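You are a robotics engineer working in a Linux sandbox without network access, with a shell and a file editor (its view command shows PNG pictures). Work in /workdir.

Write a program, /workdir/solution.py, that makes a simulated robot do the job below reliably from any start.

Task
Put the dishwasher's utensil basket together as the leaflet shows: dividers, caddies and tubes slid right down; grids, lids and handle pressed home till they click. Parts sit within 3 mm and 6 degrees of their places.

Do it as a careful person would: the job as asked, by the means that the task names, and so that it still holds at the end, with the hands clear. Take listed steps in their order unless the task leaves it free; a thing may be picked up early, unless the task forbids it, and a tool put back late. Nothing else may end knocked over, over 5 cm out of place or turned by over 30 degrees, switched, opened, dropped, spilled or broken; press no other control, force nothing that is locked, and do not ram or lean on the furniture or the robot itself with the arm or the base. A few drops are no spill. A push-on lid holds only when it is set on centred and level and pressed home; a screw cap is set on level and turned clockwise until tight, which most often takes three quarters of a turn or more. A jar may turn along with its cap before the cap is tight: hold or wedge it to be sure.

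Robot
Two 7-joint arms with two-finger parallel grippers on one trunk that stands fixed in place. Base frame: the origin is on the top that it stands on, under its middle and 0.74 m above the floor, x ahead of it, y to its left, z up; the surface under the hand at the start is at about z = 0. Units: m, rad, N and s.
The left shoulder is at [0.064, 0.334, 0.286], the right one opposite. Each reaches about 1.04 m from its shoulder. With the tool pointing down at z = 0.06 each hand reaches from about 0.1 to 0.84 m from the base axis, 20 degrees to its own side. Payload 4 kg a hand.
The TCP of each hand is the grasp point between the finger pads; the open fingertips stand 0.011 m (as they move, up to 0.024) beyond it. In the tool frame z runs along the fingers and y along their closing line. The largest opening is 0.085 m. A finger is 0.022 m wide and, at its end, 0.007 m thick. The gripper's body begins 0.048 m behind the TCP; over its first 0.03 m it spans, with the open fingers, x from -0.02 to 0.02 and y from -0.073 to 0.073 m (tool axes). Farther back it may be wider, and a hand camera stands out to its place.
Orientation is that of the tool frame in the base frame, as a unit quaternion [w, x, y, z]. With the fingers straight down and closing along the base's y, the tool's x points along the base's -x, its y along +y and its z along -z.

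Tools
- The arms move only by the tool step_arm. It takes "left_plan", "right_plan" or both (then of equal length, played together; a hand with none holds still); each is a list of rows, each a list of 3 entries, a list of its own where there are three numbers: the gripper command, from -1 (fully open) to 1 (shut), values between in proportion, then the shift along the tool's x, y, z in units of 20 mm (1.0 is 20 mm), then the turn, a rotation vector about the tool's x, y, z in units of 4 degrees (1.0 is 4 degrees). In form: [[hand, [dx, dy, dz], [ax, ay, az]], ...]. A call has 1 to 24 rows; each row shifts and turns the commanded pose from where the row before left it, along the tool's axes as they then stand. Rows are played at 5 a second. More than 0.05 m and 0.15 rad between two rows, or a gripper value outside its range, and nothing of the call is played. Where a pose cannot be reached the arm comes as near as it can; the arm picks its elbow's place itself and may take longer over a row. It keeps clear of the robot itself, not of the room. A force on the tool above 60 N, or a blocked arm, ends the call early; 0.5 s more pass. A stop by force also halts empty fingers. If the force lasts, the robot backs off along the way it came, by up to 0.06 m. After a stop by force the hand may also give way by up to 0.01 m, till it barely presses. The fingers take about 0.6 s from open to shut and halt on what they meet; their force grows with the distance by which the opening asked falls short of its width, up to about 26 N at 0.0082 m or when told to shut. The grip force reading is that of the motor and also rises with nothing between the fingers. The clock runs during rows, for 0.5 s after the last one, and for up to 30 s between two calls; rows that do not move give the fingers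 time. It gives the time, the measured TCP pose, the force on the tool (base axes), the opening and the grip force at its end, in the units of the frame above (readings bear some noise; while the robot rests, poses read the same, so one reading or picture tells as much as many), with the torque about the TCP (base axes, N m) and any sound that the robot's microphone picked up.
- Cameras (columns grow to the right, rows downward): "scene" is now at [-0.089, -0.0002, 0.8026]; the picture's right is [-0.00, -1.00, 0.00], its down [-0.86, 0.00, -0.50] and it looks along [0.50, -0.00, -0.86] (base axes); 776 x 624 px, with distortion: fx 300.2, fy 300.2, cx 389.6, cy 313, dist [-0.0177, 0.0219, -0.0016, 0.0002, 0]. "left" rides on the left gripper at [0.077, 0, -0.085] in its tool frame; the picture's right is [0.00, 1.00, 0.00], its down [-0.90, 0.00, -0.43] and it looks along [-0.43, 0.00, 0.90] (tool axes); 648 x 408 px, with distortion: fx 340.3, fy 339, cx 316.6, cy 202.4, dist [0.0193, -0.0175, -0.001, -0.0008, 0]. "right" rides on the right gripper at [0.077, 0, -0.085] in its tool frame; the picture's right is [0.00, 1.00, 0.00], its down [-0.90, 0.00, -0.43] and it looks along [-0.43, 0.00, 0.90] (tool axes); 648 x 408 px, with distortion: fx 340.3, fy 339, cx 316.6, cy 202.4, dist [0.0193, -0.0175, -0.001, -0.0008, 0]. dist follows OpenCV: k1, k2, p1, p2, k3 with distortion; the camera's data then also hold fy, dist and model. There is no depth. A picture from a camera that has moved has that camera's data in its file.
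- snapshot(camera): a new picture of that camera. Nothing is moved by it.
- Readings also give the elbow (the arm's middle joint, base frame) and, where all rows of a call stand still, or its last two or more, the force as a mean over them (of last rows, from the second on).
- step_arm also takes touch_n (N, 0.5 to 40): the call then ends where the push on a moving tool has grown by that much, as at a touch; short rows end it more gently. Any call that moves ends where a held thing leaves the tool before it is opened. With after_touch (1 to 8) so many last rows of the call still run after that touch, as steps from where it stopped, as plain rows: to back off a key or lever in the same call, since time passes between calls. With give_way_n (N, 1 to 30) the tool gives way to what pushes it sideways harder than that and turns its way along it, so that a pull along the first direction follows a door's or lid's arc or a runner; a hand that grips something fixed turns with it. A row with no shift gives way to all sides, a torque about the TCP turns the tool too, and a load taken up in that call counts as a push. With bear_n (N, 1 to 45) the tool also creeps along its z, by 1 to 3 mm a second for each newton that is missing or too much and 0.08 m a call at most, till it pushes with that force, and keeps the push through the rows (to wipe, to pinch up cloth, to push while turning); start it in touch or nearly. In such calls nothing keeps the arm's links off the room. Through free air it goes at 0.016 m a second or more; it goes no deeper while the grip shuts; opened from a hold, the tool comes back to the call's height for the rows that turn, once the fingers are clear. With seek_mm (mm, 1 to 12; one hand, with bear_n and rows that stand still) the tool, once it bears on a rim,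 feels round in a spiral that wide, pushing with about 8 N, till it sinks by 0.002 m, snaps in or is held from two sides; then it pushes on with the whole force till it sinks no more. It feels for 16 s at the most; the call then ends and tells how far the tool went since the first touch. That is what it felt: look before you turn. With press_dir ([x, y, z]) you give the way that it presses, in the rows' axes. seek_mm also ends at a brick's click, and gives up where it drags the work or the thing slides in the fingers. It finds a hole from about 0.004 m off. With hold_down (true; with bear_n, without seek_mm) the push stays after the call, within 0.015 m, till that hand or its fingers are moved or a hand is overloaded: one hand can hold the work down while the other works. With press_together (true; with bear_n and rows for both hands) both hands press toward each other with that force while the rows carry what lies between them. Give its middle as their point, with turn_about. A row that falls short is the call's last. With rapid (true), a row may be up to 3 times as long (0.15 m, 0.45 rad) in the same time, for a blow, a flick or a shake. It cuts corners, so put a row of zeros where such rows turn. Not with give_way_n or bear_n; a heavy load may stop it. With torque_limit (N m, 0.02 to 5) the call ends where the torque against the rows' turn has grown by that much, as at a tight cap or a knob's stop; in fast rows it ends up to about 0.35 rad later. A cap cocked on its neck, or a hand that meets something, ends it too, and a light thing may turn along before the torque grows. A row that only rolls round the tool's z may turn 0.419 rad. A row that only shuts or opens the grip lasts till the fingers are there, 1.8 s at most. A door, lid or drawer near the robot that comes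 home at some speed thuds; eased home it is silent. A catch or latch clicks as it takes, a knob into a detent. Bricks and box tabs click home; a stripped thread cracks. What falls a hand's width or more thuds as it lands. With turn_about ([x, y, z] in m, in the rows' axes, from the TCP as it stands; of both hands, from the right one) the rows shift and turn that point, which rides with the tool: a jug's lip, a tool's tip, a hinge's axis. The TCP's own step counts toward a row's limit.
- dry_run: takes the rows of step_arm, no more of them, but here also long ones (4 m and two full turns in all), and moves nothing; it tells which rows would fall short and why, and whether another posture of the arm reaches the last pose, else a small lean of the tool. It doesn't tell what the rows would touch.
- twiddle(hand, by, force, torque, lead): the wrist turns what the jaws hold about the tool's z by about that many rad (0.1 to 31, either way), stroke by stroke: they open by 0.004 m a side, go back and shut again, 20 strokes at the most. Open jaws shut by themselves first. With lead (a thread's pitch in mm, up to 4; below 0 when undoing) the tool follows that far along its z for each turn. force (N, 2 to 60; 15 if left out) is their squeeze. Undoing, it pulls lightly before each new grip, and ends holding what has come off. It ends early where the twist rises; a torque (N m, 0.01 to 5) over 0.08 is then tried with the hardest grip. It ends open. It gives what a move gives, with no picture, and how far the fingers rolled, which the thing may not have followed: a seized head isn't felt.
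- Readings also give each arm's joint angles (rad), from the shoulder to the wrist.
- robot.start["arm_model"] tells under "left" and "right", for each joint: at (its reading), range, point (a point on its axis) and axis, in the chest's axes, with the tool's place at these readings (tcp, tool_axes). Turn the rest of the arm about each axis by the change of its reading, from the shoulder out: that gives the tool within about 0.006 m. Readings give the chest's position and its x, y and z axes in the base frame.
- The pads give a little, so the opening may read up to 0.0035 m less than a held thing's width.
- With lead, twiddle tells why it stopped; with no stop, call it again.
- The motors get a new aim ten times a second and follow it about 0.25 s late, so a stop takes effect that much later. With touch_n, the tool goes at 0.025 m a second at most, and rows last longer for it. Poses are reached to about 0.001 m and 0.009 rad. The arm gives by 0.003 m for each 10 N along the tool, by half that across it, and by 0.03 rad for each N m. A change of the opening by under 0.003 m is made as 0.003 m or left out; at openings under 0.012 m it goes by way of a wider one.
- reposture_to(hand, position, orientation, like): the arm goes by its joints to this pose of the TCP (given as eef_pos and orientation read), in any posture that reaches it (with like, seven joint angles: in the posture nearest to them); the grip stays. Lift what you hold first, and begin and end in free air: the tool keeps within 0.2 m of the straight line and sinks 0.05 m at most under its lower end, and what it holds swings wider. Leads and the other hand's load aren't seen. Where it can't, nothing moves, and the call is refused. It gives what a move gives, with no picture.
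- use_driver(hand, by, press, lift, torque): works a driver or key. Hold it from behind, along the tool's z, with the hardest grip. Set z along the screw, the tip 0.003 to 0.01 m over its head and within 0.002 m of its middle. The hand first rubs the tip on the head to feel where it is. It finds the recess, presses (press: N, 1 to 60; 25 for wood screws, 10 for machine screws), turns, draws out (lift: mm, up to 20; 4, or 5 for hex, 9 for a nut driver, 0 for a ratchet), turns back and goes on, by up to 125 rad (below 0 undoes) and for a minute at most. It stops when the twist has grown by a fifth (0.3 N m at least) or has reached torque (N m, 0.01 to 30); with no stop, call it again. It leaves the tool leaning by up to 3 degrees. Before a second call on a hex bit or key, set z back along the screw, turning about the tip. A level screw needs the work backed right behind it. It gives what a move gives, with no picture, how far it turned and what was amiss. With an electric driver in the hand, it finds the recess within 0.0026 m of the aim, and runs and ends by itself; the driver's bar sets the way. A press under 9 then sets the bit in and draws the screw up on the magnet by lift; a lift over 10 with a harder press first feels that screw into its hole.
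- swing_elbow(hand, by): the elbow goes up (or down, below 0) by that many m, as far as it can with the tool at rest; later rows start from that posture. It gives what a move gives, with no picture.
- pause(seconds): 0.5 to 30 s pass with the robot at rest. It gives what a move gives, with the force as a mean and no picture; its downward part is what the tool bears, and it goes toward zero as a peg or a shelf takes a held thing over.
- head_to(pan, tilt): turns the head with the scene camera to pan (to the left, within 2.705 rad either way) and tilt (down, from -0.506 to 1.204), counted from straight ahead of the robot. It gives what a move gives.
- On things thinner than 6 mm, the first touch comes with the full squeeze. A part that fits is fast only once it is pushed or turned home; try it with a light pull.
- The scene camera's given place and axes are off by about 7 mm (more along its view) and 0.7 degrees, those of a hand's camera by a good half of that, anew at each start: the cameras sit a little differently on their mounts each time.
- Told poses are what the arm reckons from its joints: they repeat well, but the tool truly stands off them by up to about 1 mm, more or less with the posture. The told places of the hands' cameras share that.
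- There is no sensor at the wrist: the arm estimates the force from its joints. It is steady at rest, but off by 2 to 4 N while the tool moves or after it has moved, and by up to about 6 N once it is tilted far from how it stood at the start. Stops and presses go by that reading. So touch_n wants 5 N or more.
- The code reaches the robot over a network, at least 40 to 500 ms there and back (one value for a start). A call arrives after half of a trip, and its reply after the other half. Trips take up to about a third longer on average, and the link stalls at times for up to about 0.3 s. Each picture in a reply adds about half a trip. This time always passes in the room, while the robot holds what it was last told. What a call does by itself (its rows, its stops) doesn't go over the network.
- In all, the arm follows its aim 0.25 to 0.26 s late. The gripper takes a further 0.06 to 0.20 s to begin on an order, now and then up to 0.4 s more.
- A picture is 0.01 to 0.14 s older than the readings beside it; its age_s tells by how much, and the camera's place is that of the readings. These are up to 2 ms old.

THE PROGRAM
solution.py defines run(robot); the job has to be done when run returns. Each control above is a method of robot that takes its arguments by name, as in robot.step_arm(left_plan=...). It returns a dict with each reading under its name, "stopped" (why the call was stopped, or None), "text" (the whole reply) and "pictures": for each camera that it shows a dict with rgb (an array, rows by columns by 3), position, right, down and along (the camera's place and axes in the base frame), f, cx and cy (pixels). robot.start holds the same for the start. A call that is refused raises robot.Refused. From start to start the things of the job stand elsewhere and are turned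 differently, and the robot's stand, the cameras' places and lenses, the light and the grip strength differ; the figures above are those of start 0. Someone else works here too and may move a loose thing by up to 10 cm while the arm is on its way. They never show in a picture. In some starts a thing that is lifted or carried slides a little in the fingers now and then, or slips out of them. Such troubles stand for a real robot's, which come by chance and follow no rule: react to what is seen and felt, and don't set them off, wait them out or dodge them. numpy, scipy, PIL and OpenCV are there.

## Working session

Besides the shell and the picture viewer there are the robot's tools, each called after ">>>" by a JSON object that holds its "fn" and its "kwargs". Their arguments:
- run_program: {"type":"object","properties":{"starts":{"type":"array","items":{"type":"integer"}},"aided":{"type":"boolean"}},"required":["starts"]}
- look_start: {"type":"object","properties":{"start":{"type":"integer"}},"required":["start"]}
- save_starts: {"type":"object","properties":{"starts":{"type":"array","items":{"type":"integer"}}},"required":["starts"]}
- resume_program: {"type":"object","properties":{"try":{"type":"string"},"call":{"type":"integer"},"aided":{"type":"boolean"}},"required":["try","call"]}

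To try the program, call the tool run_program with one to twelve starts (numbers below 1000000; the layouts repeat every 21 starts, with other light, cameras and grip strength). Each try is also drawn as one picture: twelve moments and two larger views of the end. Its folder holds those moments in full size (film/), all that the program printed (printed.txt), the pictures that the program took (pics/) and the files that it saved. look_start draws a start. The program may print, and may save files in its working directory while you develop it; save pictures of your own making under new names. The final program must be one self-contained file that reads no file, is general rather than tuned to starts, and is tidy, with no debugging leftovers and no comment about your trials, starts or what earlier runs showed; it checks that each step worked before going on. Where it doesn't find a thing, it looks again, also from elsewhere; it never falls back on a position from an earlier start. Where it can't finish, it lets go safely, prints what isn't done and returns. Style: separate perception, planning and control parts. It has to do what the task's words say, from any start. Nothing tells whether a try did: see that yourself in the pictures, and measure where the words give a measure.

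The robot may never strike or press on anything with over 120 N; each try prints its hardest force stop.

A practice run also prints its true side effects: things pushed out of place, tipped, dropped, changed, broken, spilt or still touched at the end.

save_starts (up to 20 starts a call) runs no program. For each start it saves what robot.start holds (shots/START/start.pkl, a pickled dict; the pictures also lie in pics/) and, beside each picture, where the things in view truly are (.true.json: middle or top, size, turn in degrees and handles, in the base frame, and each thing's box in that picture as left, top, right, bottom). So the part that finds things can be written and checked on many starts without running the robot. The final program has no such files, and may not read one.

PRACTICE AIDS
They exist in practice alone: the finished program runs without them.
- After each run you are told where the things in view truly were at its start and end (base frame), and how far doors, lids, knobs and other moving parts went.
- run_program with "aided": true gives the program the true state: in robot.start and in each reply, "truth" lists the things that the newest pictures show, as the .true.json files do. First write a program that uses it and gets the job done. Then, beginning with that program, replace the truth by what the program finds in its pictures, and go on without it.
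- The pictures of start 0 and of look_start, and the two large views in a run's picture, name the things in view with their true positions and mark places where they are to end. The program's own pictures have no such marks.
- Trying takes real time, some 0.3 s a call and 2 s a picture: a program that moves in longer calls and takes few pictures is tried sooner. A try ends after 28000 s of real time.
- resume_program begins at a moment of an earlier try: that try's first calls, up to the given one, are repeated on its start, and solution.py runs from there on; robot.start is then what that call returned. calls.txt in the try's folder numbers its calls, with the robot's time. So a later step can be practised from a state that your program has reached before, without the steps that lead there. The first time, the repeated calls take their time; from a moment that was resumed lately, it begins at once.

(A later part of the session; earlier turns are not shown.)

```bash
cd /workdir/dev; cat src/h_ways.py src/i_arm.py
```

```text
from g_routes import *  #DEV


# ======================================================================
# Planning: how a part gets to its seat
# ======================================================================

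MEETING_PLACE = np.array([0.36, 0.0, 0.27])
POURING_ANGLE = 130 * DEG


@dataclass
class Pick:
    arm: object
    part: Body
    grip: Grip
    cost: float


@dataclass
class Placing:
    """Where a held part goes next: into a seat, into the other hand or, with neither, onto the table."""
    goal: np.ndarray        # in the frame of the seat's host, or else in the base frame
    cost: float
    seat: Seat = None
    taking: Grip = None


def cheapest(options):
    return min((option for option in options if option and option.cost < np.inf),
               key=lambda option: option.cost, default=None)


def approach(pose, grip):
    """Poses of the tool on its way off a thing at this pose, with the grip opened."""
    away = unit(pose[:3, :3] @ grip.retreat)
    poses = [frame(away * distance) @ pose @ grip.pose for distance in (0 if grip.seating else 3.5 * MM, 0.03, 0.07)]
    return [*poses, shift(z=0.06) @ poses[-1]]


class Planner:
    def __init__(self, world, space):
        self.world, self.space = world, space
        self.failed = []        # poses of the tool at which something went wrong

    def failures_at(self, tool):
        gaps = [gap_between(tool, pose) for pose in self.failed]
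        return sum(distance < 8 * MM and angle < 8 * DEG for distance, angle in gaps)

    def picks(self, part, grips):
        """The ways to take hold of the part with these grips."""
        itself = [Solid(part.pose, part.shape.hull, 0.3 * MM)]
        around = [TABLE, *self.space.thing_solids([part])]
        obstacles = {arm: self.space.obstacles(arm, [part], parked=True) + itself for arm in self.space.arms}
        for grip in grips:
            poses = approach(part.pose, grip)
            if not clear([Solid(poses[0], finger_boxes(grip.width))], around):
                continue
            ways = []
            for arm in self.space.arms:
                across = 1.5 * (part.middle[1] * arm.kinematics.shoulder[1] < -0.03)
                effort = self.space.effort(arm, poses, obstacles[arm], grip.opening)
                ways += [Pick(arm, part, grip, grip.cost + across + effort)] if effort < np.inf else []
            yield from sorted(ways, key=lambda way: way.cost)

    def direct_pick(self, part, seats):
        """The best way to take the part straight to one of the seats, or None."""
        ways = []
        for pick in self.picks(part, seating_grips(part.shape)):
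            if not ways or pick.cost < cheapest(ways).cost:
                seating = self.seating(pick.arm, part, pick.grip, seats)
                setbacks = 3 * self.failures_at(part.pose @ pick.grip.pose)
                ways += [replace(pick, cost=pick.cost + seating.cost + setbacks)] if seating else []
        return cheapest(ways)

    def best_pick(self, parts, seats):
        """A pick that leads to a seat, at once or by a second grip; failing that, one that moves a part."""
        direct, fallback = cheapest(self.direct_pick(part, seats) for part in parts), None
        if direct:
            return direct
        for part in parts:
            grips = [grip for grip in pinches(part) if not self.failures_at(part.pose @ grip.pose)]
            fallback = fallback or next(self.picks(part, grips), None)
            useful = (grip for grip in grips if self.stands_up(part, grip) or any(self.takings(part, grip)))
            for pick in islice(self.picks(part, useful), 30):
                if self.onward(pick.arm, part, pick.grip, seats):
                    return pick
        return fallback

    def onward(self, arm, part, grip, seats):
        """What brings a part that is held like this nearer to a seat, or None."""
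        return (self.seating(arm, part, grip, seats) or self.stopover(arm, part, grip, seats)
                or self.handover(arm, part, grip, seats))

    def seating(self, arm, part, grip, seats):
        if not grip.seating:
            return None
        obstacles, ways = self.space.obstacles(arm, [part], parked=True), []
        for seat, way in product(seats, HANDLING[part.shape].turns):
            goal = seat.pose @ way
            pose = self.world.host(seat).pose @ goal
            effort = self.space.effort(arm, approach(pose, grip), obstacles, grip.width + 10 * MM)
            camera_outward = part.shape is LID and (goal @ grip.pose)[0, 0] > 0
            failures = self.failures_at(pose @ grip.pose)
            ways += [Placing(goal, effort + 2 * camera_outward + 3 * failures, seat)] if failures < 2 else []
        return cheapest(ways)

    @staticmethod
    def stands_up(part, grip):
        """Whether the part can be stood on the table from this grip."""
        return not HANDLING[part.shape].plate and Solid(grip.pose, hand_boxes(grip.opening)).low[2] > 1 * MM

    def stopover(self, arm, part, grip, seats):
        """Where to stand the part so that it can be taken straight to a seat from there, or None."""
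        if not self.stands_up(part, grip):
            return None
        obstacles, start = self.space.obstacles(arm, [part], parked=True), part.pose
        for spot in self.space.open_spots([part]):
            ways = []
            for yaw in range(0, 360, 45):
                part.pose = goal = frame(spot) @ turn(z=yaw * DEG)
                effort = self.space.effort(arm, approach(goal, grip), obstacles, grip.opening)
                if effort < np.inf and clear([Solid(goal, part.shape.bounds)], self.space.thing_solids([part]), 8 * MM):
                    pick = self.direct_pick(part, seats)
                    ways += [Placing(goal, effort + pick.cost)] if pick else []
            part.pose = start
            if ways:
                return cheapest(ways)
        return None

    @staticmethod
    def takings(part, grip):
        """The seating grips that a second hand can take while the first one has this grip."""
        first = [Solid(grip.backed(share), hand_boxes(opening))
                 for share, opening in ((0, grip.width), (0, grip.opening), (0.5, grip.opening))]
        return (taking for taking in seating_grips(part.shape)[:10]
                if clear([Solid(taking.backed(share), hand_boxes(taking.opening)) for share in (0, 0.5)], first, 8 * MM))

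    def handover(self, arm, part, grip, seats):
        """Where in the air the other hand can take the part over and go on to a seat, or None."""
        taker = self.space.other(arm)
        takings = (taking for taking in self.takings(part, grip) if self.seating(taker, part, taking, seats))
        obstacles = {each: self.space.obstacles(each, [part], parked=True) for each in (arm, taker)}
        across = unit(taker.kinematics.shoulder - arm.kinematics.shoulder)
        ways = []
        for taking, axes in product(islice(takings, 2), Rotation.random(1500, 0).as_matrix()):
            giving_way, taking_way = axes @ grip.pose[:3, 2], axes @ taking.pose[:3, 2]
            if max(giving_way[2], taking_way[2]) > 0.15 or unit(giving_way - taking_way) @ across < 0.75:
                continue
            goal = frame(MEETING_PLACE, axes) @ frame(-part.shape.middle)
            paths = {arm: [goal @ grip.backed(share) for share in (0, 2)],
                     taker: [goal @ taking.backed(share) for share in (0, 1, 2)]}
            effort = sum(self.space.effort(each, paths[each], obstacles[each], WIDEST) for each in paths)
            if effort < np.inf:
                giving, coming = (arm_solids(each, each.kinematics.solve(paths[each][0]), WIDEST) for each in paths)
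                if clear(giving[:2], coming, 40 * MM) and clear(coming[:2], giving, 40 * MM):
                    ways.append(Placing(goal, taking.cost + effort + giving_way[2] + taking_way[2], taking=taking))
        return cheapest(ways)

    def laying(self, arm, part, grip):
        """Where to lay the held part down in the open, as flat as the hand allows; or None."""
        obstacles = self.space.obstacles(arm, [part], parked=True)
        roll = 50 * DEG * (HANDLING[part.shape].plate and grip.width < 20 * MM)
        tilt = frame(axes=(turn(x=roll) @ DOWN @ inverse(grip.pose))[:3, :3])
        rest = resting(part.shape, np.eye(4) if self.stands_up(part, grip) and grip.seating else tilt)
        rest = shift(z=max(0.0, -Solid(rest @ grip.pose, hand_boxes(grip.width)).low[2])) @ rest
        for spot in self.space.open_spots([part]):
            goals = [frame(spot) @ turn(z=yaw * DEG) @ rest for yaw in range(0, 360, 30)]
            way = cheapest(Placing(goal, self.space.effort(arm, approach(goal, grip), obstacles, grip.opening))
                           for goal in goals
                           if clear([Solid(goal, part.shape.bounds)], self.space.thing_solids([part])))
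            if way:
                return way
        return None

    def basket_spot(self):
        """The nearest pose of the basket with room for the parts that hang on it; None if it has that."""
        basket = self.world.basket
        others = self.space.thing_solids(self.world.assembly)
        needs = [(np.eye(4), BASKET.bounds)]
        for seat in self.world.seats:
            if HANDLING[seat.shape].railed:
                grip = seating_grips(seat.shape)[0]
                needs += [(seat.pose, seat.shape.bounds), (seat.pose @ grip.pose, hand_boxes(grip.opening))]

        def is_roomy(pose, extra):
            return clear((Solid(pose @ place, boxes) for place, boxes in needs), others, extra)

        if is_roomy(basket.pose, 1.5 * MM):
            return None
        moves = [(*offset[:2], yaw * DEG) for offset in lattice_of(5 * MM, 0.09, 0.09, 0) for yaw in (0, 8, -8, 16, -16)]
        moves.sort(key=lambda move: np.hypot(*move[:2]) + 0.12 * abs(move[2]))
        for extra, (x, y, yaw) in product((7 * MM, 2 * MM), moves):
            pose = shift(x, y) @ basket.pose @ turn(z=yaw)
            if is_roomy(pose, extra):
                return pose
        return None

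    def basket_slide(self, goal):
        """A pick with which the basket can be slid to the goal, or None."""
        basket = self.world.basket
        for pick in self.picks(basket, [grip for grip in pinches(basket, leans=[0]) if abs(grip.pose[1, 1]) > 0.9]):
            obstacles = self.space.obstacles(pick.arm, self.world.assembly, parked=True)
            if self.space.effort(pick.arm, approach(goal, pick.grip), obstacles, pick.grip.opening) < 1:
                return pick
        return None

    def pouring(self):
        """A pick of the basket, a spot on the table and the basket's poses that tip it out there; or None."""
        basket = self.world.basket
        grips = [grip for grip in pinches(basket, leans=(50, -50))
                 if abs(grip.pose[1, 1]) > 0.9 and not self.failures_at(basket.pose @ grip.pose)]
        dividers = sum(seat.pose[0, 3] for seat in self.world.seats if seat.part and seat.shape is DIVIDER)
        grips.sort(key=lambda grip: grip.cost + 2 * (dividers * grip.pose[0, 2] > 0))
        others = self.space.thing_solids(self.world.assembly)
        for pick in islice(self.picks(basket, grips), 16):
            obstacles = self.space.obstacles(pick.arm, self.world.assembly, parked=True)
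            for spot in self.space.open_spots([]):
                ways = []
                for yaw in range(0, 360, 20):
                    poses = pouring_poses(frame(spot) @ turn(z=yaw * DEG), np.sign(pick.grip.pose[0, 2]))
                    if clear((Solid(pose, basket.shape.bounds) for pose in poses), [*others, MAST], 10 * MM):
                        tools = [pose @ pick.grip.pose for pose in poses]
                        ways.append(Placing(poses, self.space.effort(pick.arm, tools, obstacles, pick.grip.width)))
                if cheapest(ways):
                    return pick, spot, cheapest(ways).goal
        return None


def pouring_poses(spot, end):
    """Poses that tip the basket over its end (1 or -1) along the spot's x, and then draw it off."""
    lip, poses = np.array([end * BASKET.bounds[1, 0], 0, BASKET.bounds[1, 2]]), []
    for angle in np.linspace(0, POURING_ANGLE, 11):
        tipped = turn(y=angle) @ turn(z=np.pi * (end < 0)) @ frame(-lip)
        height = np.interp(angle, (0, np.pi / 2), (CARRY_HEIGHT, 25 * MM))
        poses.append(spot @ shift(-55 * MM, 0, height - Solid(tipped, BASKET.bounds).low[2]) @ tipped)
    return [*poses, spot @ shift(-30 * MM, 0, 70 * MM) @ inverse(spot) @ poses[-1]]
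from h_ways import *  #DEV


# ======================================================================
# Control: one arm
# ======================================================================

TOUCH = 8.0


class Trouble(Exception):
    """A step didn't work at this place; the job looks there and tries anew."""

    def __init__(self, text, place=None):
        super().__init__(text)
        self.place = place


class Arm:
    def __init__(self, robot, readings, name):
        self.robot, self.readings, self.name = robot, readings, name
        chest = frame(readings["chest position"], np.transpose(readings["chest axes"]))
        self.kinematics = Kinematics(readings["arm_model"][name], chest)
        self.load, self.grip = None, None       # the body in the fingers, and how it is held
        self.command, self.clicked = -1.0, False
        self.mount, self.camera = np.eye(4), np.eye(4)
        told = self.picture().told
        self.aim, self.camera = self.pose, inverse(self.pose) @ told

    def read(self, key):
        return np.array(self.readings[f"{self.name}_{key}"])

    @property
    def pose(self):
        return frame(self.read("eef_pos"), Rotation.from_quat(np.roll(self.read("orientation"), -1)).as_matrix())

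    @property
    def joints(self):
        return self.read("joint angles")

    @property
    def opening(self):
        return float(self.read("opening"))

    @property
    def held(self):
        """The load's pose in the tool frame."""
        return inverse(self.grip.pose)

    def has_between_pads(self, width):
        return max(0.4 * width, width - 6 * MM) < self.opening < width + 3 * MM

    def call(self, control, **arguments):
        """Runs one of the robot's controls; tells why it stopped short, or None."""
        reply = getattr(self.robot, control)(**arguments)
        self.readings.update(reply)
        self.clicked |= any(sound in str(reply.get("heard")) for sound in ("snap", "click"))
        note_reply(self, control, arguments, reply)  #LOG
        if reply["stopped"]:
            self.aim = self.pose
        if self.load:
            self.load.pose = self.pose @ self.held
            if self.opening < self.grip.width and not self.has_between_pads(self.grip.width):
                lost, self.load = self.load, None
                raise Slipped(lost)
        return reply["stopped"]

    def play(self, rows, **options):
        return self.call("step_arm", **{f"{self.name}_plan": rows}, **options)

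    def move(self, *goals, stride=25 * MM, **options):
        """Goes straight from goal to goal; tells why it stopped short, or None."""
        poses = [self.aim]
        for goal in goals:
            start = poses[-1]
            distance, angle = gap_between(start, goal)
            count = int(max(distance, angle * 0.2) / stride - 1e-6) + 1
            poses += [blend(start, goal, (k + 1) / count) for k in range(count)]
        steps = [inverse(before) @ after for before, after in zip(poses, poses[1:])]
        rows = [[self.command, (step[:3, 3] / 0.02).tolist(), (rotation_vector(step) / (4 * DEG)).tolist()]
                for step in steps]
        for first in range(0, len(rows), 24):
            self.aim = poses[min(first + 24, len(rows))]
            stopped = self.play(rows[first:first + 24], **options)
            if stopped:
                return stopped
        return None

    def feel(self, *goals, stride=5 * MM, touch=TOUCH):
        """Like move, but slowly and only up to a touch."""
        return self.move(*goals, stride=stride, touch_n=touch)

    def rise(self, height, **options):
        return self.move(shift(z=height) @ self.aim, **options)

    def swing(self, joints, goal):
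        """Goes by the joints to the goal; tells why it stopped short, or None."""
        orientation = np.roll(Rotation.from_matrix(goal[:3, :3]).as_quat(), 1)
        start, self.aim = self.aim, goal
        try:
            return self.call("reposture_to", hand=self.name, position=goal[:3, 3].tolist(),
                             orientation=orientation.tolist(), like=joints.tolist())
        except self.robot.Refused as refusal:
            note("refused", refusal)  #LOG
            self.aim = start
            return str(refusal)

    def set_fingers(self, opening):
        command = float(np.clip(1 - 2 * opening / WIDEST, -1, 1))
        if command != self.command:
            self.command = command
            self.play([[command, [0, 0, 0], [0, 0, 0]]] * 3)

    def press(self, limit):
        """Pushes down, from a touch, till a click or that force; then eases off again."""
        start, depth = self.aim, 0.0
        while not self.clicked and abs(self.read("ft_force")[2]) < limit and depth < 24 * MM:
            depth += 2 * MM
            self.rise(-2 * MM, stride=1 * MM)
        self.move(shift(z=2 * MM) @ start, stride=4 * MM)

    def picture(self):
        self.call("pause", seconds=0.5)
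        reply = self.robot.snapshot(camera=self.name)
        view = View(reply["pictures"][self.name], self.mount)
        view.tool = view.told @ inverse(self.camera)
        note_picture(self, reply, view)  #LOG
        return view


class Slipped(Trouble):
    def __init__(self, body):
        super().__init__(f"the {body.shape.name} slipped out of the fingers", body.middle * (1, 1, 0))
        self.body = body


# ======================================================================
# Control: getting about
# ======================================================================

class Pilot:
    def __init__(self, space):
        self.space = space

    def travel(self, arm, goal):
        """Takes the hand up, across and down to the goal."""
        distance, angle = gap_between(arm.aim, goal)
        if not (distance < 0.05 and angle < 0.25 and self.space.goes_straight(arm, goal)):
            self.swing_to(arm, self.space.raised(arm, goal))
        for _ in range(2):
            if np.allclose(arm.aim, goal) or not arm.feel(goal, touch=10.0):
                break
        distance, angle = gap_between(arm.pose, goal)
        if distance > 5 * MM or angle > 3 * DEG:
            arm.rise(20 * MM)
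            raise Trouble(f"the {arm.name} hand was held up on its way", goal[:3, 3])

    def swing_to(self, arm, goal):
        lifted = self.space.raised(arm, arm.aim, arm.joints)
        if lifted is not arm.aim:
            arm.move(lifted)
        for _ in range(3):
            route = self.space.route(arm, goal)
            note_route(arm, route)  #LOG
            if route is None:
                break
            poses = [*(arm.kinematics.forward(joints)[0] for joints in route[:-1]), goal]
            if not any(map(arm.swing, route, poses)):
                return
        raise Trouble(f"the {arm.name} arm finds no way to its goal")

    def park(self, arm):
        if gap_between(arm.aim, park_pose(arm))[0] > 0.01:
            self.travel(arm, park_pose(arm))

    def make_way_for(self, arm):
        """Parks the other arm; if this one hems that in, this one first."""
        other = self.space.other(arm)
        try:
            self.park(other)
        except Slipped:
            raise
        except Trouble:
            self.park(arm)
            self.park(other)

    def picture(self, arm):
        """A picture from where the hand is, with the robot's own parts marked as hiding."""
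        view, other = arm.picture(), self.space.other(arm)
        view.blinds = [(view.tool, finger_boxes(arm.opening)), (other.pose, hand_boxes(other.opening))]
        for each in self.space.arms:
            base = base_solid(each)
            view.blinds += [*each.kinematics.links(each.joints), (base.pose, base.boxes)]
        return view

    def picture_from(self, arm, pose):
        self.travel(arm, pose)
        return self.picture(arm)
```

```bash
cd /workdir/dev; cat src/j_scout.py src/k_fitter.py
```

```text
from i_arm import *  #DEV


# ======================================================================
# Control: finding out where things are
# ======================================================================

WORK_AREA = np.array([[0.0, -0.62], [0.6, 0.8]])
SURVEY = {"left": ((0.62, -90), (0.40, -90), (0.18, -90), (0.36, 90)),
          "right": ((-0.46, 90), (-0.24, 90), (-0.02, 90), (-0.15, -90))}
PARTS = (CADDY, TUBE, SPOON_GRID, FORK_GRID, LID, DIVIDER, HANDLE)


class Scout:
    def __init__(self, world, space, pilot):
        self.world, self.space, self.pilot = world, space, pilot
        self.azimuth = 0.0

    def sweep(self, x):
        """Pictures of the whole table, by hand."""
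        views = {}
        for arm in self.space.arms:
            self.pilot.make_way_for(arm)
            arm.set_fingers(WIDEST)
            poses = [shift(x, y, 0.32) @ turn(z=yaw * DEG) @ DOWN for y, yaw in SURVEY[arm.name]]
            views[arm] = [self.pilot.picture_from(arm, pose) for pose in poses
                          if self.space.reachable(arm, pose, self.space.obstacles(arm))]
        return views

    def first_look(self):
        for x in (0.34, 0.42, 0.28):
            views = self.sweep(x)
            found = find(sum(views.values(), []), BASKET, [], WORK_AREA, 1, spread=STANDING, view_spread=UNCALIBRATED)
            if found:
                break
        else:
            raise Trouble("the basket is nowhere to be seen")
        self.world.basket, self.world.things = found[0], found
        close = [view for arm in self.space.arms[::-1] for view in self.calibrate_camera(arm, views[arm])]
        turn_basket_right([view for view in close if view.from_side], self.world.basket)
        note("basket", MATCH)  #LOG
        self.take_stock(sum(views.values(), close), WORK_AREA)
        self.space.unknown = []

    def calibrate_camera(self, arm, earlier):
        """Finds the error of the camera's mount from views of the basket, and gives those views."""
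        self.pilot.make_way_for(arm)
        basket, obstacles = self.world.basket, self.space.obstacles(arm)
        front = heading(basket.pose) + np.pi / 2 * np.sign(np.sin(heading(basket.pose)))
        for farther in (0, 0.03, 0.06):
            poses = [(look_pose(arm, basket.middle, front + turned * DEG, elevation * DEG, distance + farther), turned)
                     for turned, elevation, distance in ((0, 48, 0.33), (90, 58, 0.3), (180, 82, 0.27), (270, 58, 0.3))]
            poses = [(pose, turned) for pose, turned in poses if self.space.reachable(arm, pose, obstacles)]
            poses.sort(key=lambda item: arm.kinematics.solve(item[0])[6])
            views = [self.pilot.picture_from(arm, pose) for pose, _ in poses]
            for view, (_, turned) in zip(views, poses):
                view.from_side = turned == 0
            mount = calibrate(views, basket) if len(views) > 2 else None
            note("mount", arm.name, len(views), mount is not None and tw(np.eye(4), mount))  #LOG
            if mount is not None:
                arm.mount = mount
                for view in earlier:
                    view.pose = view.told @ mount
                return views
        raise Trouble(f"the {arm.name} camera doesn't make out the basket")

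    def views_of(self, point, count=4):
        """Pictures of a place from several sides, which are not the same as last time."""
        self.azimuth += 35 * DEG
        sides = [(self.azimuth + turned * DEG, elevation * DEG) for elevation in (62, 78)
                 for turned in (0, 180, 90, 270, 45, 225, 135, 315)]
        plans = {}
        for arm in [arm for arm in self.space.arms if not arm.load]:
            obstacles = self.space.obstacles(arm, parked=True)
            poses = (look_pose(arm, point, *side, 0.33) for side in sides)
            plans[arm] = list(islice((pose for pose in poses if self.space.reachable(arm, pose, obstacles)), count))
        arm = max(plans, key=lambda arm: len(plans[arm]) - abs(np.linalg.norm(point - arm.kinematics.shoulder) - 0.5))
        self.pilot.make_way_for(arm)
        arm.set_fingers(WIDEST)
        poses = sorted(plans[arm], key=lambda pose: arm.kinematics.solve(pose)[6])
        return [self.pilot.picture_from(arm, pose) for pose in poses]

    def take_stock(self, views, area):
        """Adds the things that stand in the area and are not known yet."""
        things = self.world.things
        if self.world.missing(LEAFLET):
            things += find(views, LEAFLET, things, area + ((0.3, 0), (0.2, 0)), 1, LEAFLET_LEAN, range(-40, 41, 5))
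        for shape in (*PARTS[:4], TRAY, *PARTS[4:]):
            trays = self.world.loose(TRAY) if HANDLING.get(shape, COVER).plate else []
            for where in [*(area_around(tray.middle, 0.16) for tray in trays), area]:
                if self.world.missing(shape):
                    things += find(views, shape, things, where, self.world.missing(shape))
        note_world(self.world)  #LOG

    def recheck(self, views):
        """Follows the known things that these views show; forgets those that are gone or have to be found anew."""
        world = self.world
        if agreement(views, world.basket, world.things)[1] > 300:
            self.follow_basket(views)
        held = [arm.load for arm in self.space.arms]
        for body in [body for shape in (*PARTS, TRAY) for body in world.loose(shape) if body not in held]:
            seeing = best_views(views, body, world.things, 3)
            if seeing and share_in_sight(seeing, body, world.things) > 0.6:
                seen, merit = follow(seeing, body, world.things, STILL if is_upright(body) else LYING)
                note("  recheck", body.shape.name, round(merit, 2), tw(body.pose, seen.pose))  #LOG
                if merit > (LIKELY if is_upright(body) else SURE):
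                    body.pose = seen.pose
                elif body.shape is not TRAY:
                    world.things.remove(body)

    def follow_basket(self, views):
        world, basket = self.world, self.world.basket
        world.put(basket, levelled(basket.pose))
        others = [body for body in world.things if body not in world.assembly]
        body, merit = follow(views, basket, others, STANDING)
        if merit < SURE:
            poses = [basket.pose @ turn(z=yaw * DEG) for yaw in range(-45, 46, 5)]
            farther, farther_merit = locate(views, basket.shape, poses, 0.11, others, spread=STANDING)
            if farther_merit > merit + CLEARLY:
                body, merit = farther, farther_merit
        note("  follow basket", round(merit, 2), tw(basket.pose, body.pose), off_truth(body))  #LOG
        if merit > LIKELY:
            world.put(basket, body.pose)

    def add_missing(self, views, area):
        """Looks for the parts that are not accounted for, however they may lie."""
        for shape in PARTS:
            if self.world.missing(shape):
                self.world.things += find_tumbled(views, shape, self.world.things, area, self.world.missing(shape))
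        note_world(self.world)  #LOG

    def look_around(self, place):
        """Brings what is known about a place up to date."""
        views = self.views_of(np.array([*place[:2], 0.03]))
        self.recheck(views)
        self.add_missing(views, area_around(place, 0.2))

    def search_table(self, x):
        views = sum(self.sweep(x).values(), [])
        self.recheck(views)
        self.add_missing(views, WORK_AREA)
        self.take_stock(views, WORK_AREA)
from j_scout import *  #DEV


# ======================================================================
# Control: taking hold and letting go
# ======================================================================

class Handler:
    def __init__(self, world, space, pilot):
        self.world, self.space, self.pilot = world, space, pilot

    def see(self, views, body):
        """Updates the pose of a thing that is about where it was; tells whether the views show it there."""
        others = [other for other in self.world.things if other is not body]
        standing = body in self.world.assembly
        if standing:
            self.world.put(body, levelled(body.pose))
        seen, merit = follow(views, body, others, STANDING if standing else STILL if is_upright(body) else LYING)
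        if body.shape in (CADDY, TUBE) and not standing and merit > 0.7 * LIKELY:
            turned, turned_merit = check_turn(views, seen, others)
            if turned_merit > merit and gap_between(seen.pose, turned.pose)[1] > 4 * DEG:
                seen, merit = turned, turned_merit
        STATE['host'] = merit  #LOG
        if not standing or merit < LIKELY:  #LOG
            note("see", body.shape.name, round(merit, 2), tw(body.pose, seen.pose), off_truth(seen))  #LOG
        if merit < LIKELY + 0.1 * (not standing):
            return False
        self.world.put(body, seen.pose)
        return True

    def see_from_aside(self, arm, body):
        """A picture of the body from another side than the hand's camera is on."""
        obstacles, side = self.space.obstacles(arm), heading(arm.aim)
        poses = (look_pose(arm, body.middle, side + turned * DEG, 55 * DEG, 0.3) for turned in (60, -60, 120, -120, 180))
        return [self.pilot.picture_from(arm, pose)
                for pose in islice((pose for pose in poses if self.space.reachable(arm, pose, obstacles)), 1)]

    def close_in(self, arm, body, grip):
        """Brings the open hand before the body, as a last look shows it."""
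        start, views = body.pose, []
        for _ in range(3):
            before = body.pose
            views.append(self.pilot.picture_from(arm, body.pose @ grip.backed()))
            if not self.see(views, body):
                views += self.see_from_aside(arm, body) if len(views) == 1 else []
                if not self.see(views, body):
                    raise Trouble(f"the {body.shape.name} isn't where it was", body.middle)
            distance, angle = gap_between(start @ grip.pose, body.pose @ grip.pose)
            if distance > 12 * MM or angle > 12 * DEG:
                raise Trouble(f"the {body.shape.name} isn't as it was")
            distance, angle = gap_between(before @ grip.pose, body.pose @ grip.pose)
            if distance < 2.5 * MM and angle < 3 * DEG:
                break
        self.pilot.travel(arm, body.pose @ grip.backed())

    @staticmethod
    def straddle(arm, goal, grip):
        """Gets the fingers over a thing that is barely narrower than they open: one goes first and nudges it."""
        tip = shift(0, grip.opening / 2, fingertip(grip.opening))
        rolled = tip @ turn(x=6 * DEG) @ inverse(tip)
        outside = goal @ shift(y=4 * MM) @ rolled
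        arm.feel(outside @ shift(z=-25 * MM), outside @ shift(z=-6 * MM))
        arm.feel(outside @ shift(z=4 * MM), stride=1 * MM)
        nudged = frame(-7 * MM * goal[:3, 1]) @ arm.aim
        arm.feel(nudged, nudged @ inverse(rolled), stride=2 * MM, touch=12.0)

    def take_hold(self, arm, body, grip):
        arm.set_fingers(grip.opening)
        self.close_in(arm, body, grip)
        start, goal = arm.aim, body.pose @ grip.pose
        if grip.opening - grip.width < 5 * MM:
            self.straddle(arm, goal, grip)
        else:
            arm.feel(goal)
        if gap_between(arm.pose, goal)[0] < 6 * MM:
            arm.set_fingers(grip.width - 12 * MM)
            note("gripped", arm.opening, tw(goal, arm.pose))  #LOG
            if arm.has_between_pads(grip.width):
                arm.load, arm.grip = body, grip
                return
        note("missed", arm.opening, tw(goal, arm.pose))  #LOG
        arm.set_fingers(grip.opening)
        arm.move(start, stride=12 * MM)
        raise Trouble(f"the fingers didn't close on the {body.shape.name}", body.middle)

    def pick(self, pick):
        self.pilot.make_way_for(pick.arm)
        self.take_hold(pick.arm, pick.part, pick.grip)
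        pick.arm.rise(20 * MM, stride=7 * MM)

    def see_held(self, arm, views):
        """Updates how the load lies in the hand; tells whether the views show it."""
        body, tool = arm.load, views[0].tool
        merit = see_in_hand(views, body, arm.held, self.world.things)
        STATE['held'] = merit  #LOG
        if merit > 0.8 * LIKELY:
            arm.grip = replace(arm.grip, pose=inverse(between_pads(body, inverse(tool) @ body.pose, arm.held)))
        return merit > 0.8 * LIKELY

    @staticmethod
    def let_go(arm, share=1.0):
        """Opens the fingers a little and draws them off."""
        body, grip, arm.load = arm.load, arm.grip, None
        arm.set_fingers(grip.width + 10 * MM)
        arm.move(frame(share * body.pose[:3, :3] @ grip.retreat) @ arm.aim, stride=12 * MM)

    def set_down(self, arm, goal):
        """Lowers the load to the table."""
        self.see_held(arm, [self.pilot.picture_from(arm, shift(z=30 * MM) @ goal @ arm.grip.pose)])
        arm.feel(*(shift(z=height) @ goal @ arm.grip.pose for height in (20 * MM, -8 * MM)), stride=2 * MM)
        arm.rise(1 * MM)
        self.let_go(arm)

    def hand_over(self, arm, placing):
        taker, part = self.space.other(arm), arm.load
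        self.pilot.make_way_for(arm)
        self.pilot.travel(arm, placing.goal @ arm.grip.pose)
        taker.set_fingers(placing.taking.opening)
        self.see_held(arm, [self.pilot.picture(arm),
                            self.pilot.picture_from(taker, part.pose @ placing.taking.backed(2))])
        taker.feel(part.pose @ placing.taking.backed())
        self.take_hold(taker, part, placing.taking)
        self.let_go(arm, share=2)

    def slide_basket(self, pick, goal):
        arm, basket = pick.arm, self.world.basket
        self.pilot.make_way_for(arm)
        self.take_hold(arm, basket, pick.grip)
        arm.feel(goal @ pick.grip.pose, touch=12.0)
        self.let_go(arm)
        self.see([self.pilot.picture(arm)], basket)
        note("slid", round(STATE['host'], 2), tw(goal, basket.pose))  #LOG

    def tip_out(self, pick, poses):
        """Pours out what lies loose in the basket, and stands the basket where it was."""
        arm, basket, home = pick.arm, self.world.basket, self.world.basket.pose
        self.pick(pick)
        tools = [pose @ pick.grip.pose for pose in poses]
        self.pilot.travel(arm, tools[0])
        for tool in tools[1:]:
            self.swing_with(arm, tool)
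        rise = (tools[-1] - tools[-2])[2, 3]
        for tool in tools[-5::-3]:
            self.swing_with(arm, shift(z=rise) @ tool)
        self.set_down(arm, home)

    @staticmethod
    def swing_with(arm, goal):
        joints = arm.kinematics.solve(goal, arm.joints)
        if joints is None or arm.swing(joints, goal):
            arm.feel(goal, touch=20.0)


# ======================================================================
# Control: putting a part into its seat
# ======================================================================

# Shifts of the aim, in the part's x and y, for one try after another.
TRIES = np.array([(0, 0), (0, 0), (1, 0), (-1, 0), (0, 1), (0, -1), (2, 0), (-2, 0)]) * MM


class Fitter:
    def __init__(self, world, space, pilot, handler):
        self.world, self.space, self.pilot, self.handler = world, space, pilot, handler

    def agree_on_basket(self, views):
        """Brings the views in line with one another by the basket, which they all show."""
        world, told = self.world, [view.pose for view in views]
        others = [body for body in world.things if body is not world.basket]
        for _ in range(2):
            seen = Body(world.basket.shape, levelled(world.basket.pose))
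            merit = register(views, seen, others)
            STATE['host'] = merit  #LOG
            if merit > LIKELY + 0.1:
                return world.put(world.basket, seen.pose)
            note("basket?", round(merit, 2), tw(world.basket.pose, seen.pose))  #LOG
            for view, pose in zip(views, told):
                view.pose = pose
            self.handler.see(views, world.basket)
        raise Trouble("the basket isn't where it was", world.basket.middle)

    def see_host(self, views, seat):
        self.agree_on_basket(views)
        if seat.on:
            seat.on.part.pose = self.world.basket.pose @ seat.on.pose
            fit_alone(views, seat.on.part, self.world.things, HANGING, REGISTERED)

    def look_at_work(self, cameras, seat):
        """Sees the held part and its seat's host in the same pictures; gives the part's pose."""
        world, arm, part, host = self.world, cameras[0], cameras[0].load, self.world.host(seat)
        views = [self.pilot.picture(each) for each in cameras]
        held, before = arm.held, host.pose  #LOG
        self.see_host(views, seat)
        views[0].tool = tool = views[0].pose @ inverse(arm.camera @ arm.mount)
        if not self.handler.see_held(arm, views):
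            raise Trouble(f"the {part.shape.name} isn't seen in the hand")
        seen = Body(host.shape, host.pose)
        part.pose = tool @ arm.held
        fit(views, {part: Play(tool, in_hand_spread(part)), seen: Play(seen.pose, HANGING if seat.on else STANDING)},
            [body for body in world.things if body is not host], work_spreads(views))
        world.put(host, seen.pose)
        note("work", np.round([STATE['held'], STATE['host']], 2), "held", tw(held, inverse(tool) @ part.pose), "host", tw(before, host.pose))  #LOG
        return part.pose

    def line_up(self, cameras, seat, wanted, key):
        """Brings the held part to the wanted pose, which is given in the frame of the seat's host."""
        arm, host = cameras[0], self.world.host(seat)
        for leeway in np.arange(0.6, 1.1, 0.1) * MM:
            pose = self.look_at_work(cameras, seat)
            miss = twist_between(pose @ key, host.pose @ wanted @ key)
            note("  miss", tw(wanted @ key, inverse(host.pose) @ pose @ key))  #LOG
            turned = np.abs(miss[3:]).max() > (0.6 if HANDLING[arm.load.shape].plate else 1.2) * DEG
            if not turned and np.abs(miss[:2]).max() < leeway and abs(miss[2]) < 1.2 * MM:
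                break
            arm.feel(host.pose @ wanted @ inverse(pose) @ arm.aim if turned else frame(miss[:3].round(3)) @ arm.aim)

    def post_watcher(self, arm, ready, seated):
        """Brings the other hand's camera to see the held part at its seat; gives the hands that look."""
        watcher, shape = self.space.other(arm), arm.load.shape
        points = [HANDLING[shape].key + 8 * MM * corners_of(np.array([[-1] * 3, [1] * 3])), corners_of(shape.bounds)]
        watcher.set_fingers(WIDEST)
        poses = self.space.watch_poses(watcher, apply(ready, np.concatenate(points)), seated @ arm.grip.pose)
        for pose in islice(poses, 3):
            with suppress(Trouble):
                self.pilot.travel(watcher, pose)
                note("  watcher", np.round(pose[:3, 3], 2))  #LOG
                return [arm, watcher]
        note("  watcher", False)  #LOG
        self.pilot.park(watcher)
        return [arm]

    def put_in(self, arm, seat, goal):
        """Lines the held part up with its seat and slides it down; gives the hands that look on."""
        host, handling = self.world.host(seat), HANDLING[seat.shape]
        mouth, camera_side = handling.mouth, arm.grip.pose[1, 0] > 0
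        key = (HALF_TURN if handling.plate and not camera_side else np.eye(4)) @ frame(handling.key)

        def place(height, along=0.0, tilt=0.0, out=0.0):
            return shift(z=height) @ goal @ key @ shift(out, along) @ turn(x=-tilt) @ inverse(key)

        corner_first = (-1.3 * MM, 4 * DEG) if handling.plate else (0.0, 0.0)
        ready, aside = place(mouth + 5 * MM, *corner_first), 4 * MM * handling.railed
        high = place(CARRY_HEIGHT - (host.pose @ goal)[2, 3], *corner_first, out=aside)
        entry = [place(mouth - 5 * MM)]
        if handling.plate:
            entry = [place(mouth - 1.5 * MM, *corner_first), place(mouth - 4 * MM, 0.7 * MM, 4 * DEG),
                     place(mouth - 8 * MM, 1.2 * MM, 4 * DEG), place(mouth - 9 * MM, 0.8 * MM)]
        self.pilot.make_way_for(arm)
        self.pilot.travel(arm, host.pose @ high @ arm.grip.pose)
        cameras = self.post_watcher(arm, host.pose @ ready, host.pose @ goal)
        way_down = [high, place(mouth + 5 * MM, *corner_first, out=aside)]
        for change in TRIES:
            self.look_at_work(cameras, seat)
            arm.feel(*(host.pose @ pose @ arm.grip.pose for pose in way_down))
            way_down = way_down[-1:]
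            self.line_up(cameras, seat, ready, key)
            lined_up, base, arm.clicked = arm.aim, shift(*change) @ inverse(host.pose @ ready) @ arm.aim, False
            stopped = arm.feel(*(host.pose @ pose @ base for pose in (ready, *entry)), stride=1 * MM)
            note("  entry", stopped and stopped[:30], tw(goal, inverse(host.pose) @ arm.pose @ arm.held))  #LOG
            if not stopped and self.slide_down(arm, host.pose @ goal @ key, key):
                return cameras
            arm.move(shift(z=(lined_up - arm.aim)[2, 3] + 4 * MM) @ arm.aim, stride=5 * MM)
        raise Trouble(f"the {seat.shape.name} doesn't go in", host.middle)

    @staticmethod
    def slide_down(arm, key_goal, key):
        """Lowers the part till it stands on something; tells whether it has gone in."""
        def height():
            return (arm.load.pose @ key - key_goal)[2, 3]

        for _ in range(3):
            if height() < 12 * MM or not arm.feel(shift(z=8 * MM - height()) @ arm.aim, stride=4 * MM):
                arm.feel(shift(z=-10 * MM - height()) @ arm.aim, stride=1 * MM)
            note("  down", round(height() / MM, 1), arm.read("ft_force"))  #LOG
            if height() < 3.5 * MM:
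                return True
            if height() > HANDLING[arm.load.shape].mouth - 15 * MM:
                return False
        return height() < 20 * MM

    def confirm(self, views, seat, part):
        """Notes the seat as filled if the views show the part right down in it."""
        world, host = self.world, self.world.host(seat)
        self.see_host(views, seat)
        home = min((host.pose @ seat.pose @ way for way in HANDLING[part.shape].turns),
                   key=lambda pose: gap_between(pose, part.pose)[1])
        merit = see_in_seat(views, part, home, world.things)
        note("  seat", round(merit, 2), np.round(self.world.offset(seat, part) / ((MM,) * 3 + (DEG,) * 3), 1), off_truth(part))  #LOG
        if merit < LIKELY or not world.sits_in(seat, part, 2.5 * MM):
            raise Trouble(f"the {part.shape.name} isn't home", part.middle)
        world.fill(seat, part)

    def mount(self, arm, placing):
        part, clicks = arm.load, HANDLING[arm.load.shape].clicks
        cameras = self.put_in(arm, placing.seat, placing.goal)
        if clicks:
            arm.press(32.0)
            note("  pressed", arm.clicked)  #LOG
        self.handler.let_go(arm, share=1.15)
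        if clicks and not arm.clicked:
            raise Trouble(f"the {part.shape.name} didn't click", part.middle)
        self.confirm([self.pilot.picture(each) for each in cameras], placing.seat, part)

    def press_home(self, pick):
        """Presses on the top of a part that sits loosely in its seat, with the fingers shut."""
        arm, part, shape = pick.arm, pick.part, pick.part.shape
        self.pilot.make_way_for(arm)
        arm.set_fingers(0)
        self.pilot.travel(arm, part.pose @ pick.grip.backed())
        start, top = arm.aim, (-23.5 * MM * (shape is CADDY) - 10.5 * MM * (shape is TUBE), 0, shape.bounds[1, 2])
        touching = frame(apply(part.pose, top), start[:3, :3]) @ shift(z=-fingertip(0))
        arm.clicked = False
        arm.feel(shift(z=15 * MM) @ touching, shift(z=-15 * MM) @ touching, stride=2 * MM)
        arm.press(32.0 if HANDLING[shape].clicks else 15.0)
        note("  pressed on", arm.clicked)  #LOG
        arm.move(start, stride=12 * MM)
```

```bash
cd /workdir/dev; cat src/l_job.py; cat exp/inject.py; cat exp/log.py; cat build.py; cat exp/resume.py
```

```text
from k_fitter import *  #DEV


# ======================================================================
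# The job
# ======================================================================

PATIENCE = 16       # moves and tries that may go by without a part being seated


class GivenUp(Exception):
    pass


class Job:
    def __init__(self, robot):
        readings = dict(robot.start)
        self.arms = [Arm(robot, readings, name) for name in ("left", "right")]
        self.world = World()
        self.space = Space(self.world, self.arms)
        self.planner = Planner(self.world, self.space)
        self.pilot = Pilot(self.space)
        self.scout = Scout(self.world, self.space, self.pilot)
        self.handler = Handler(self.world, self.space, self.pilot)
        self.fitter = Fitter(self.world, self.space, self.pilot, self.handler)
        self.doubtful_place = None      # where to look before going on
        self.searches, self.slides = 0, 0

    def run(self):
        try:
            self.scout.first_look()
            while self.world.next_seats():
                self.fill_one_seat()
        except (Trouble, GivenUp) as reason:
            print("Stopped:", reason)
        self.finish()

    def fill_one_seat(self):
        seats = self.world.next_seats()
        self.searches, self.planner.failed = 0, []
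        for _ in range(PATIENCE):
            try:
                self.advance(self.world.next_seats())
            except Trouble as trouble:
                note("TROUBLE", trouble)  #LOG
                self.doubtful_place = trouble.place
                if isinstance(trouble, Slipped) and trouble.body is not self.world.basket:
                    self.world.things.remove(trouble.body)
            if any(seat.part for seat in seats):
                return
        raise GivenUp(f"a {seats[0].shape.name} could not be put in")

    def advance(self, seats):
        """Does the next thing that is needed to fill one of the seats."""
        if self.doubtful_place is not None:
            place, self.doubtful_place = self.doubtful_place, None
            self.scout.look_around(place)
        holder = next((arm for arm in self.arms if arm.load), None)
        if holder:
            return self.pass_on(holder, seats)
        parts = self.world.loose(seats[0].shape)
        for seat, part in product(seats, parts):
            if self.world.sits_in(seat, part, 12 * MM):
                return self.press_home(seat, part)
        if self.world.missing(seats[0].shape) and (self.searches < 3 or not parts):
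            return self.search(seats[0].shape)
        self.make_room()
        inside = [part for part in parts if self.lies_in_basket(part)]
        pick = self.planner.best_pick(inside or parts, seats)
        if pick is None and inside:
            return self.tip_out(inside)
        if pick is None:
            self.planner.failed = []
            raise Trouble(f"no hand gets at the {parts[0].shape.name}", parts[0].middle)
        note_pick(pick)  #LOG
        with self.remembering(pick.part.pose @ pick.grip.pose):
            self.handler.pick(pick)
        return self.pass_on(pick.arm, seats)

    @contextmanager
    def remembering(self, tool):
        """Notes a failure against this pose of the tool, so that another way is tried next."""
        try:
            yield
        except Slipped:
            raise
        except Trouble:
            self.planner.failed.append(tool)
            raise

    def pass_on(self, arm, seats):
        """Takes the held part to a seat, or to where it can be gripped better."""
        part = arm.load
        placing = part.shape is seats[0].shape and self.planner.onward(arm, part, arm.grip, seats)
        note_placing(placing)  #LOG
        if not placing:
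            self.lay_down(arm)
        elif placing.seat:
            with self.remembering(self.world.host(placing.seat).pose @ placing.goal @ arm.grip.pose):
                self.fitter.mount(arm, placing)
        elif placing.taking:
            self.handler.hand_over(arm, placing)
        else:
            self.handler.set_down(arm, placing.goal)

    def lay_down(self, arm):
        placing = self.planner.laying(arm, arm.load, arm.grip)
        if placing is None:
            raise GivenUp(f"there is no room to lay the {arm.load.shape.name} down")
        self.pilot.make_way_for(arm)
        self.handler.set_down(arm, placing.goal)
        self.doubtful_place = placing.goal[:3, 3]

    def press_home(self, seat, part):
        pick = cheapest(self.planner.picks(part, seating_grips(part.shape)))
        if pick is None:
            raise GivenUp(f"no hand gets at the {part.shape.name} to press it home")
        self.fitter.press_home(pick)
        self.fitter.confirm(self.scout.views_of(part.middle), seat, part)

    def lies_in_basket(self, part):
        return box_distance(apply(inverse(self.world.basket.pose), part.middle[None]), BASKET.bounds[None])[0] < 0

    def search(self, shape):
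        """Looks over the whole table for a part; if it isn't there, it may be hidden in the basket."""
        self.searches += 1
        if self.searches > 4:
            raise GivenUp(f"a {shape.name} is nowhere to be seen")
        if self.searches % 2 == 0 and shape in (DIVIDER, SPOON_GRID, FORK_GRID):
            self.tip_out([])
        else:
            self.scout.search_table(0.3 + 0.04 * self.searches)

    def tip_out(self, parts):
        plan = self.planner.pouring()
        note("tip out", plan and (plan[0].arm.name, plan[1]))  #LOG
        if plan is None:
            raise GivenUp("the basket can't be tipped out")
        pick, spot, poses = plan
        with self.remembering(pick.part.pose @ pick.grip.pose):
            self.handler.tip_out(pick, poses)
        for part in parts:
            self.world.things.remove(part)
        self.world.loosen_dividers()
        self.scout.look_around((spot + self.world.basket.middle) / 2)

    def make_room(self):
        """Slides the basket aside if the parts that hang on it wouldn't fit where it stands."""
        goal = self.planner.basket_spot() if self.slides < 2 and len(self.world.assembly) == 1 else None
        pick = goal is not None and self.planner.basket_slide(goal)
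        if pick:
            self.slides += 1
            note("slide basket", pick.arm.name, tw(self.world.basket.pose, goal))  #LOG
            self.handler.slide_basket(pick, goal)

    def finish(self):
        for arm in sorted(self.arms, key=lambda arm: not arm.load):
            try:
                if arm.load:
                    self.lay_down(arm)
                self.pilot.make_way_for(self.space.other(arm))
            except (Trouble, GivenUp) as reason:
                print("While clearing the hands:", reason)
        left = [seat.shape.name for seat in self.world.seats if not seat.part]
        print("Not done: " + ", ".join(left) if left else "The basket is put together.")


def run(robot):
    Job(robot).run()
PROB = dict(default=0.5)
_call = Arm.call
INJ = dict(load=None, left=-1, done=set())
def _inject(self, control, **arguments):
    if self.load is not None and self.load.shape.name != 'basket':
        if 'rng' not in INJ: INJ['rng'] = np.random.default_rng(int(STATE['job'].world.basket.middle[0] * 1e3) + SEED)
        if INJ['load'] is not self.load:
            INJ['load'] = self.load; key = sum(s.part is not None for s in STATE['job'].world.seats)
            INJ['left'] = INJ['rng'].integers(1, 11) if key not in INJ['done'] and INJ['rng'].uniform() < PROB.get(self.load.shape.name, PROB['default']) else -1
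            INJ['done'].add(key)
        INJ['left'] -= 1
        if INJ['left'] == 0:
            row = lambda c: {f'{self.name}_plan': [[c, [0, 0, 0], [0, 0, 0]]] * 3}
            self.robot.step_arm(**row(float(np.clip(1 - 2 * (self.grip.width + 8 * MM) / WIDEST, -1, 1)))); self.robot.step_arm(**row(self.command))
            STATE['calls'] += 2
            note('INJECT', self.load.shape.name, np.round(self.load.middle, 3))
            control, arguments = 'pause', dict(seconds=0.5); self.aim = self.pose
    return _call(self, control, **arguments)
Arm.call = _inject
SEED = 0
import pickle, time, traceback
SH = []; TRUTH = {}; STATE = dict(t=0.0, calls=0)
LOGF = None
NAMES = {'divider': 'basket divider', 'handle': 'basket handle', 'caddy lid': 'caddy lid', 'tube': 'chopstick tube', 'fork grid': 'fork grid', 'spoon grid': 'spoon grid', 'caddy': 'side caddy', 'basket': 'utensil basket'}
def tw(a, b):
    t = twist_between(a, b); return np.round(np.r_[t[:3] / MM, t[3:] / DEG], 1)
def note(*a):
    global LOGF
    if LOGF is None: LOGF = open('log.txt', 'w')
    print(f"{STATE['t']:6.1f} c{STATE['calls']} p{len(SH) - 1}", *a, file=LOGF, flush=True)
def note_reply(arm, control, arguments, reply):
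    STATE['t'] = reply.get('time_s', STATE['t']); STATE['calls'] += 1
    if reply.get('heard') and reply['heard'] != 'snap': note('   heard', reply['heard'])
    s = reply['stopped']
    if s and 'changed by as much as was asked' not in s: note('   stopped', control, s[:160], arm.read('ft_force'))
    elif not s and hasattr(arm, 'aim'):
        d, a = gap_between(arm.aim, arm.pose)
        if (d > 3 * MM or a > 1.5 * DEG) and abs(arm.read('ft_force')[2]) < 6: note('   short', arm.name, control, tw(arm.aim, arm.pose), np.round(arm.joints, 2), reply['text'][:0])
def note_picture(arm, reply, view):
    STATE['calls'] += 1
    d = dict(reply['pictures'][arm.name]); d['rgb'] = cv2.imencode('.png', d['rgb'])[1]
    d.update(cam=arm.name, truth=reply.get('truth'), tool=view.tool, opening=arm.opening, mount=arm.mount, held=arm.held if arm.load else None, seats=[(s.part is not None) for s in STATE['job'].world.seats] if 'job' in STATE else [], load=arm.load and arm.load.shape.name,
             joints={k: arm.readings[k + '_joint angles'] for k in ('left', 'right')}, openings={k: arm.readings[k + '_opening'] for k in ('left', 'right')},
             world=[(b.shape.name, b.pose) for b in STATE['job'].world.things] if 'job' in STATE else [], t=STATE['t'])
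    SH.append(d)
    if reply.get('truth'): STATE['truth'] = reply['truth']
def off_truth(body):
    c = [t for t in STATE.get('truth', []) if t['name'] == NAMES.get(body.shape.name)]
    if not c: return ''
    t = min(c, key=lambda t: np.linalg.norm(t['centre'] - body.middle))
    y = wrap(heading(body.pose) - t['yaw'] * DEG) / DEG
    if body.shape.name not in ('basket', 'caddy', 'tube'): y = (y + 90) % 180 - 90
    return f"truth{np.round(np.r_[(body.middle - t['centre']) / MM, y], 1).tolist()} tilt {t['tilt']}"
def note_world(world):
    note('world', ' '.join(f"{b.shape.name}({b.middle[0]/MM:.0f},{b.middle[1]/MM:.0f},{b.middle[2]/MM:.0f}|{heading(b.pose)/DEG:.0f})" for b in world.things))
def note_pick(pick):
    note('==', pick.part.shape.name, pick.arm.name, 'from', np.round(pick.part.middle, 3), 'seat' if pick.grip.seating else f'PINCH{pick.grip.width / MM:.0f}', 'lean', round(np.degrees(np.arccos(min(1, -(pick.part.pose @ pick.grip.pose)[2, 2])))), 'cost', round(pick.cost, 1))
def note_placing(p):
    note('  ->', 'LAY' if not p else 'seat' if p.seat else 'HANDOVER' if p.taking else 'STOPOVER', p and np.round(p.goal[:3, 3], 3), p and round(heading(p.goal) / DEG), p and round(p.cost, 1))
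def note_route(arm, route):
    if not route or len(route) > 1: note('  route', arm.name, route and len(route))
def run(robot):
    np.set_printoptions(suppress=True, linewidth=200)
    t0 = time.process_time()
    try:
        STATE['job'] = Job(robot); experiment(STATE['job'])
    except Exception:
        note(traceback.format_exc()); print(traceback.format_exc()[-400:])
    finally:
        note('cpu', round(time.process_time() - t0))
        pickle.dump(dict(shots=SH, model=robot.start['arm_model']), open('shots.pkl', 'wb'))
def experiment(job): job.run()
"""build.py [extra files]: concatenates src/*.py into solution.py; with extras the #LOG lines are kept"""
import sys,glob,re
files=sorted(glob.glob('/workdir/dev/src/*.py'))+sys.argv[1:]
drop=('#DEV',) if sys.argv[1:] else ('#DEV','#LOG')
parts=[''.join(l for l in open(f) if not l.rstrip().endswith(drop)).strip('\n') for f in files]
open('/workdir/solution.py','w').write('\n\n\n'.join(parts)+'\n')
print(sum(p.count('\n') for p in parts),'lines')
def restore(robot, run, st, k):
    d = pickle.load(open(f'/workdir/runs/{run:03d}_start{st}/shots.pkl', 'rb')); s = d['shots'][k]
    start = dict(robot.start); start['arm_model'] = d['model']
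    start.update(robot.pause(seconds=0.5)); robot.start = start
    job = STATE['job'] = Job(robot); w = job.world
    by = {x.name: x for x in (BASKET, DIVIDER, HANDLE, CADDY, TUBE, SPOON_GRID, FORK_GRID, LID, TRAY, LEAFLET)}
    w.things = [Body(by[n], p.copy()) for n, p in s['world']]; w.basket = w.things[0]
    for seat, f in zip(w.seats, s['seats']):
        if f and HANDLING[seat.shape].railed:
            seat.part = min([b for b in w.things if b.shape.name == seat.shape.name], key=lambda b: np.linalg.norm(b.pose[:3, 3] - (w.basket.pose @ seat.pose)[:3, 3]))
        elif f:
            p = Body(seat.shape, w.host(seat).pose @ seat.pose); w.things.append(p); w.fill(seat, p)
    for arm in job.arms:
        arm.mount = [x['mount'] for x in d['shots'] if x['cam'] == arm.name][-1]
        arm.command = float(np.clip(1 - 2 * arm.opening / WIDEST, -1, 1))
    job.space.unknown = []; job.scout.first_look = lambda: None
    job.scout.azimuth = s.get('azimuth', 0)
    return job
def run(robot):
    np.set_printoptions(suppress=True, linewidth=200)
    try:
        RES = eval(open('/workdir/dev/resume.txt').read())
        job = restore(robot, *RES[:3])
        if len(RES) > 3: job.doubtful_place = np.array(RES[3])
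        if 'INJ' in globals(): INJ['done'].add(sum(s.part is not None for s in job.world.seats))
        experiment(job)
    except Exception:
        note(traceback.format_exc()); print(traceback.format_exc()[-400:])
    finally:
        pickle.dump(dict(shots=SH, model=robot.start['arm_model']), open('shots.pkl', 'wb'))
```

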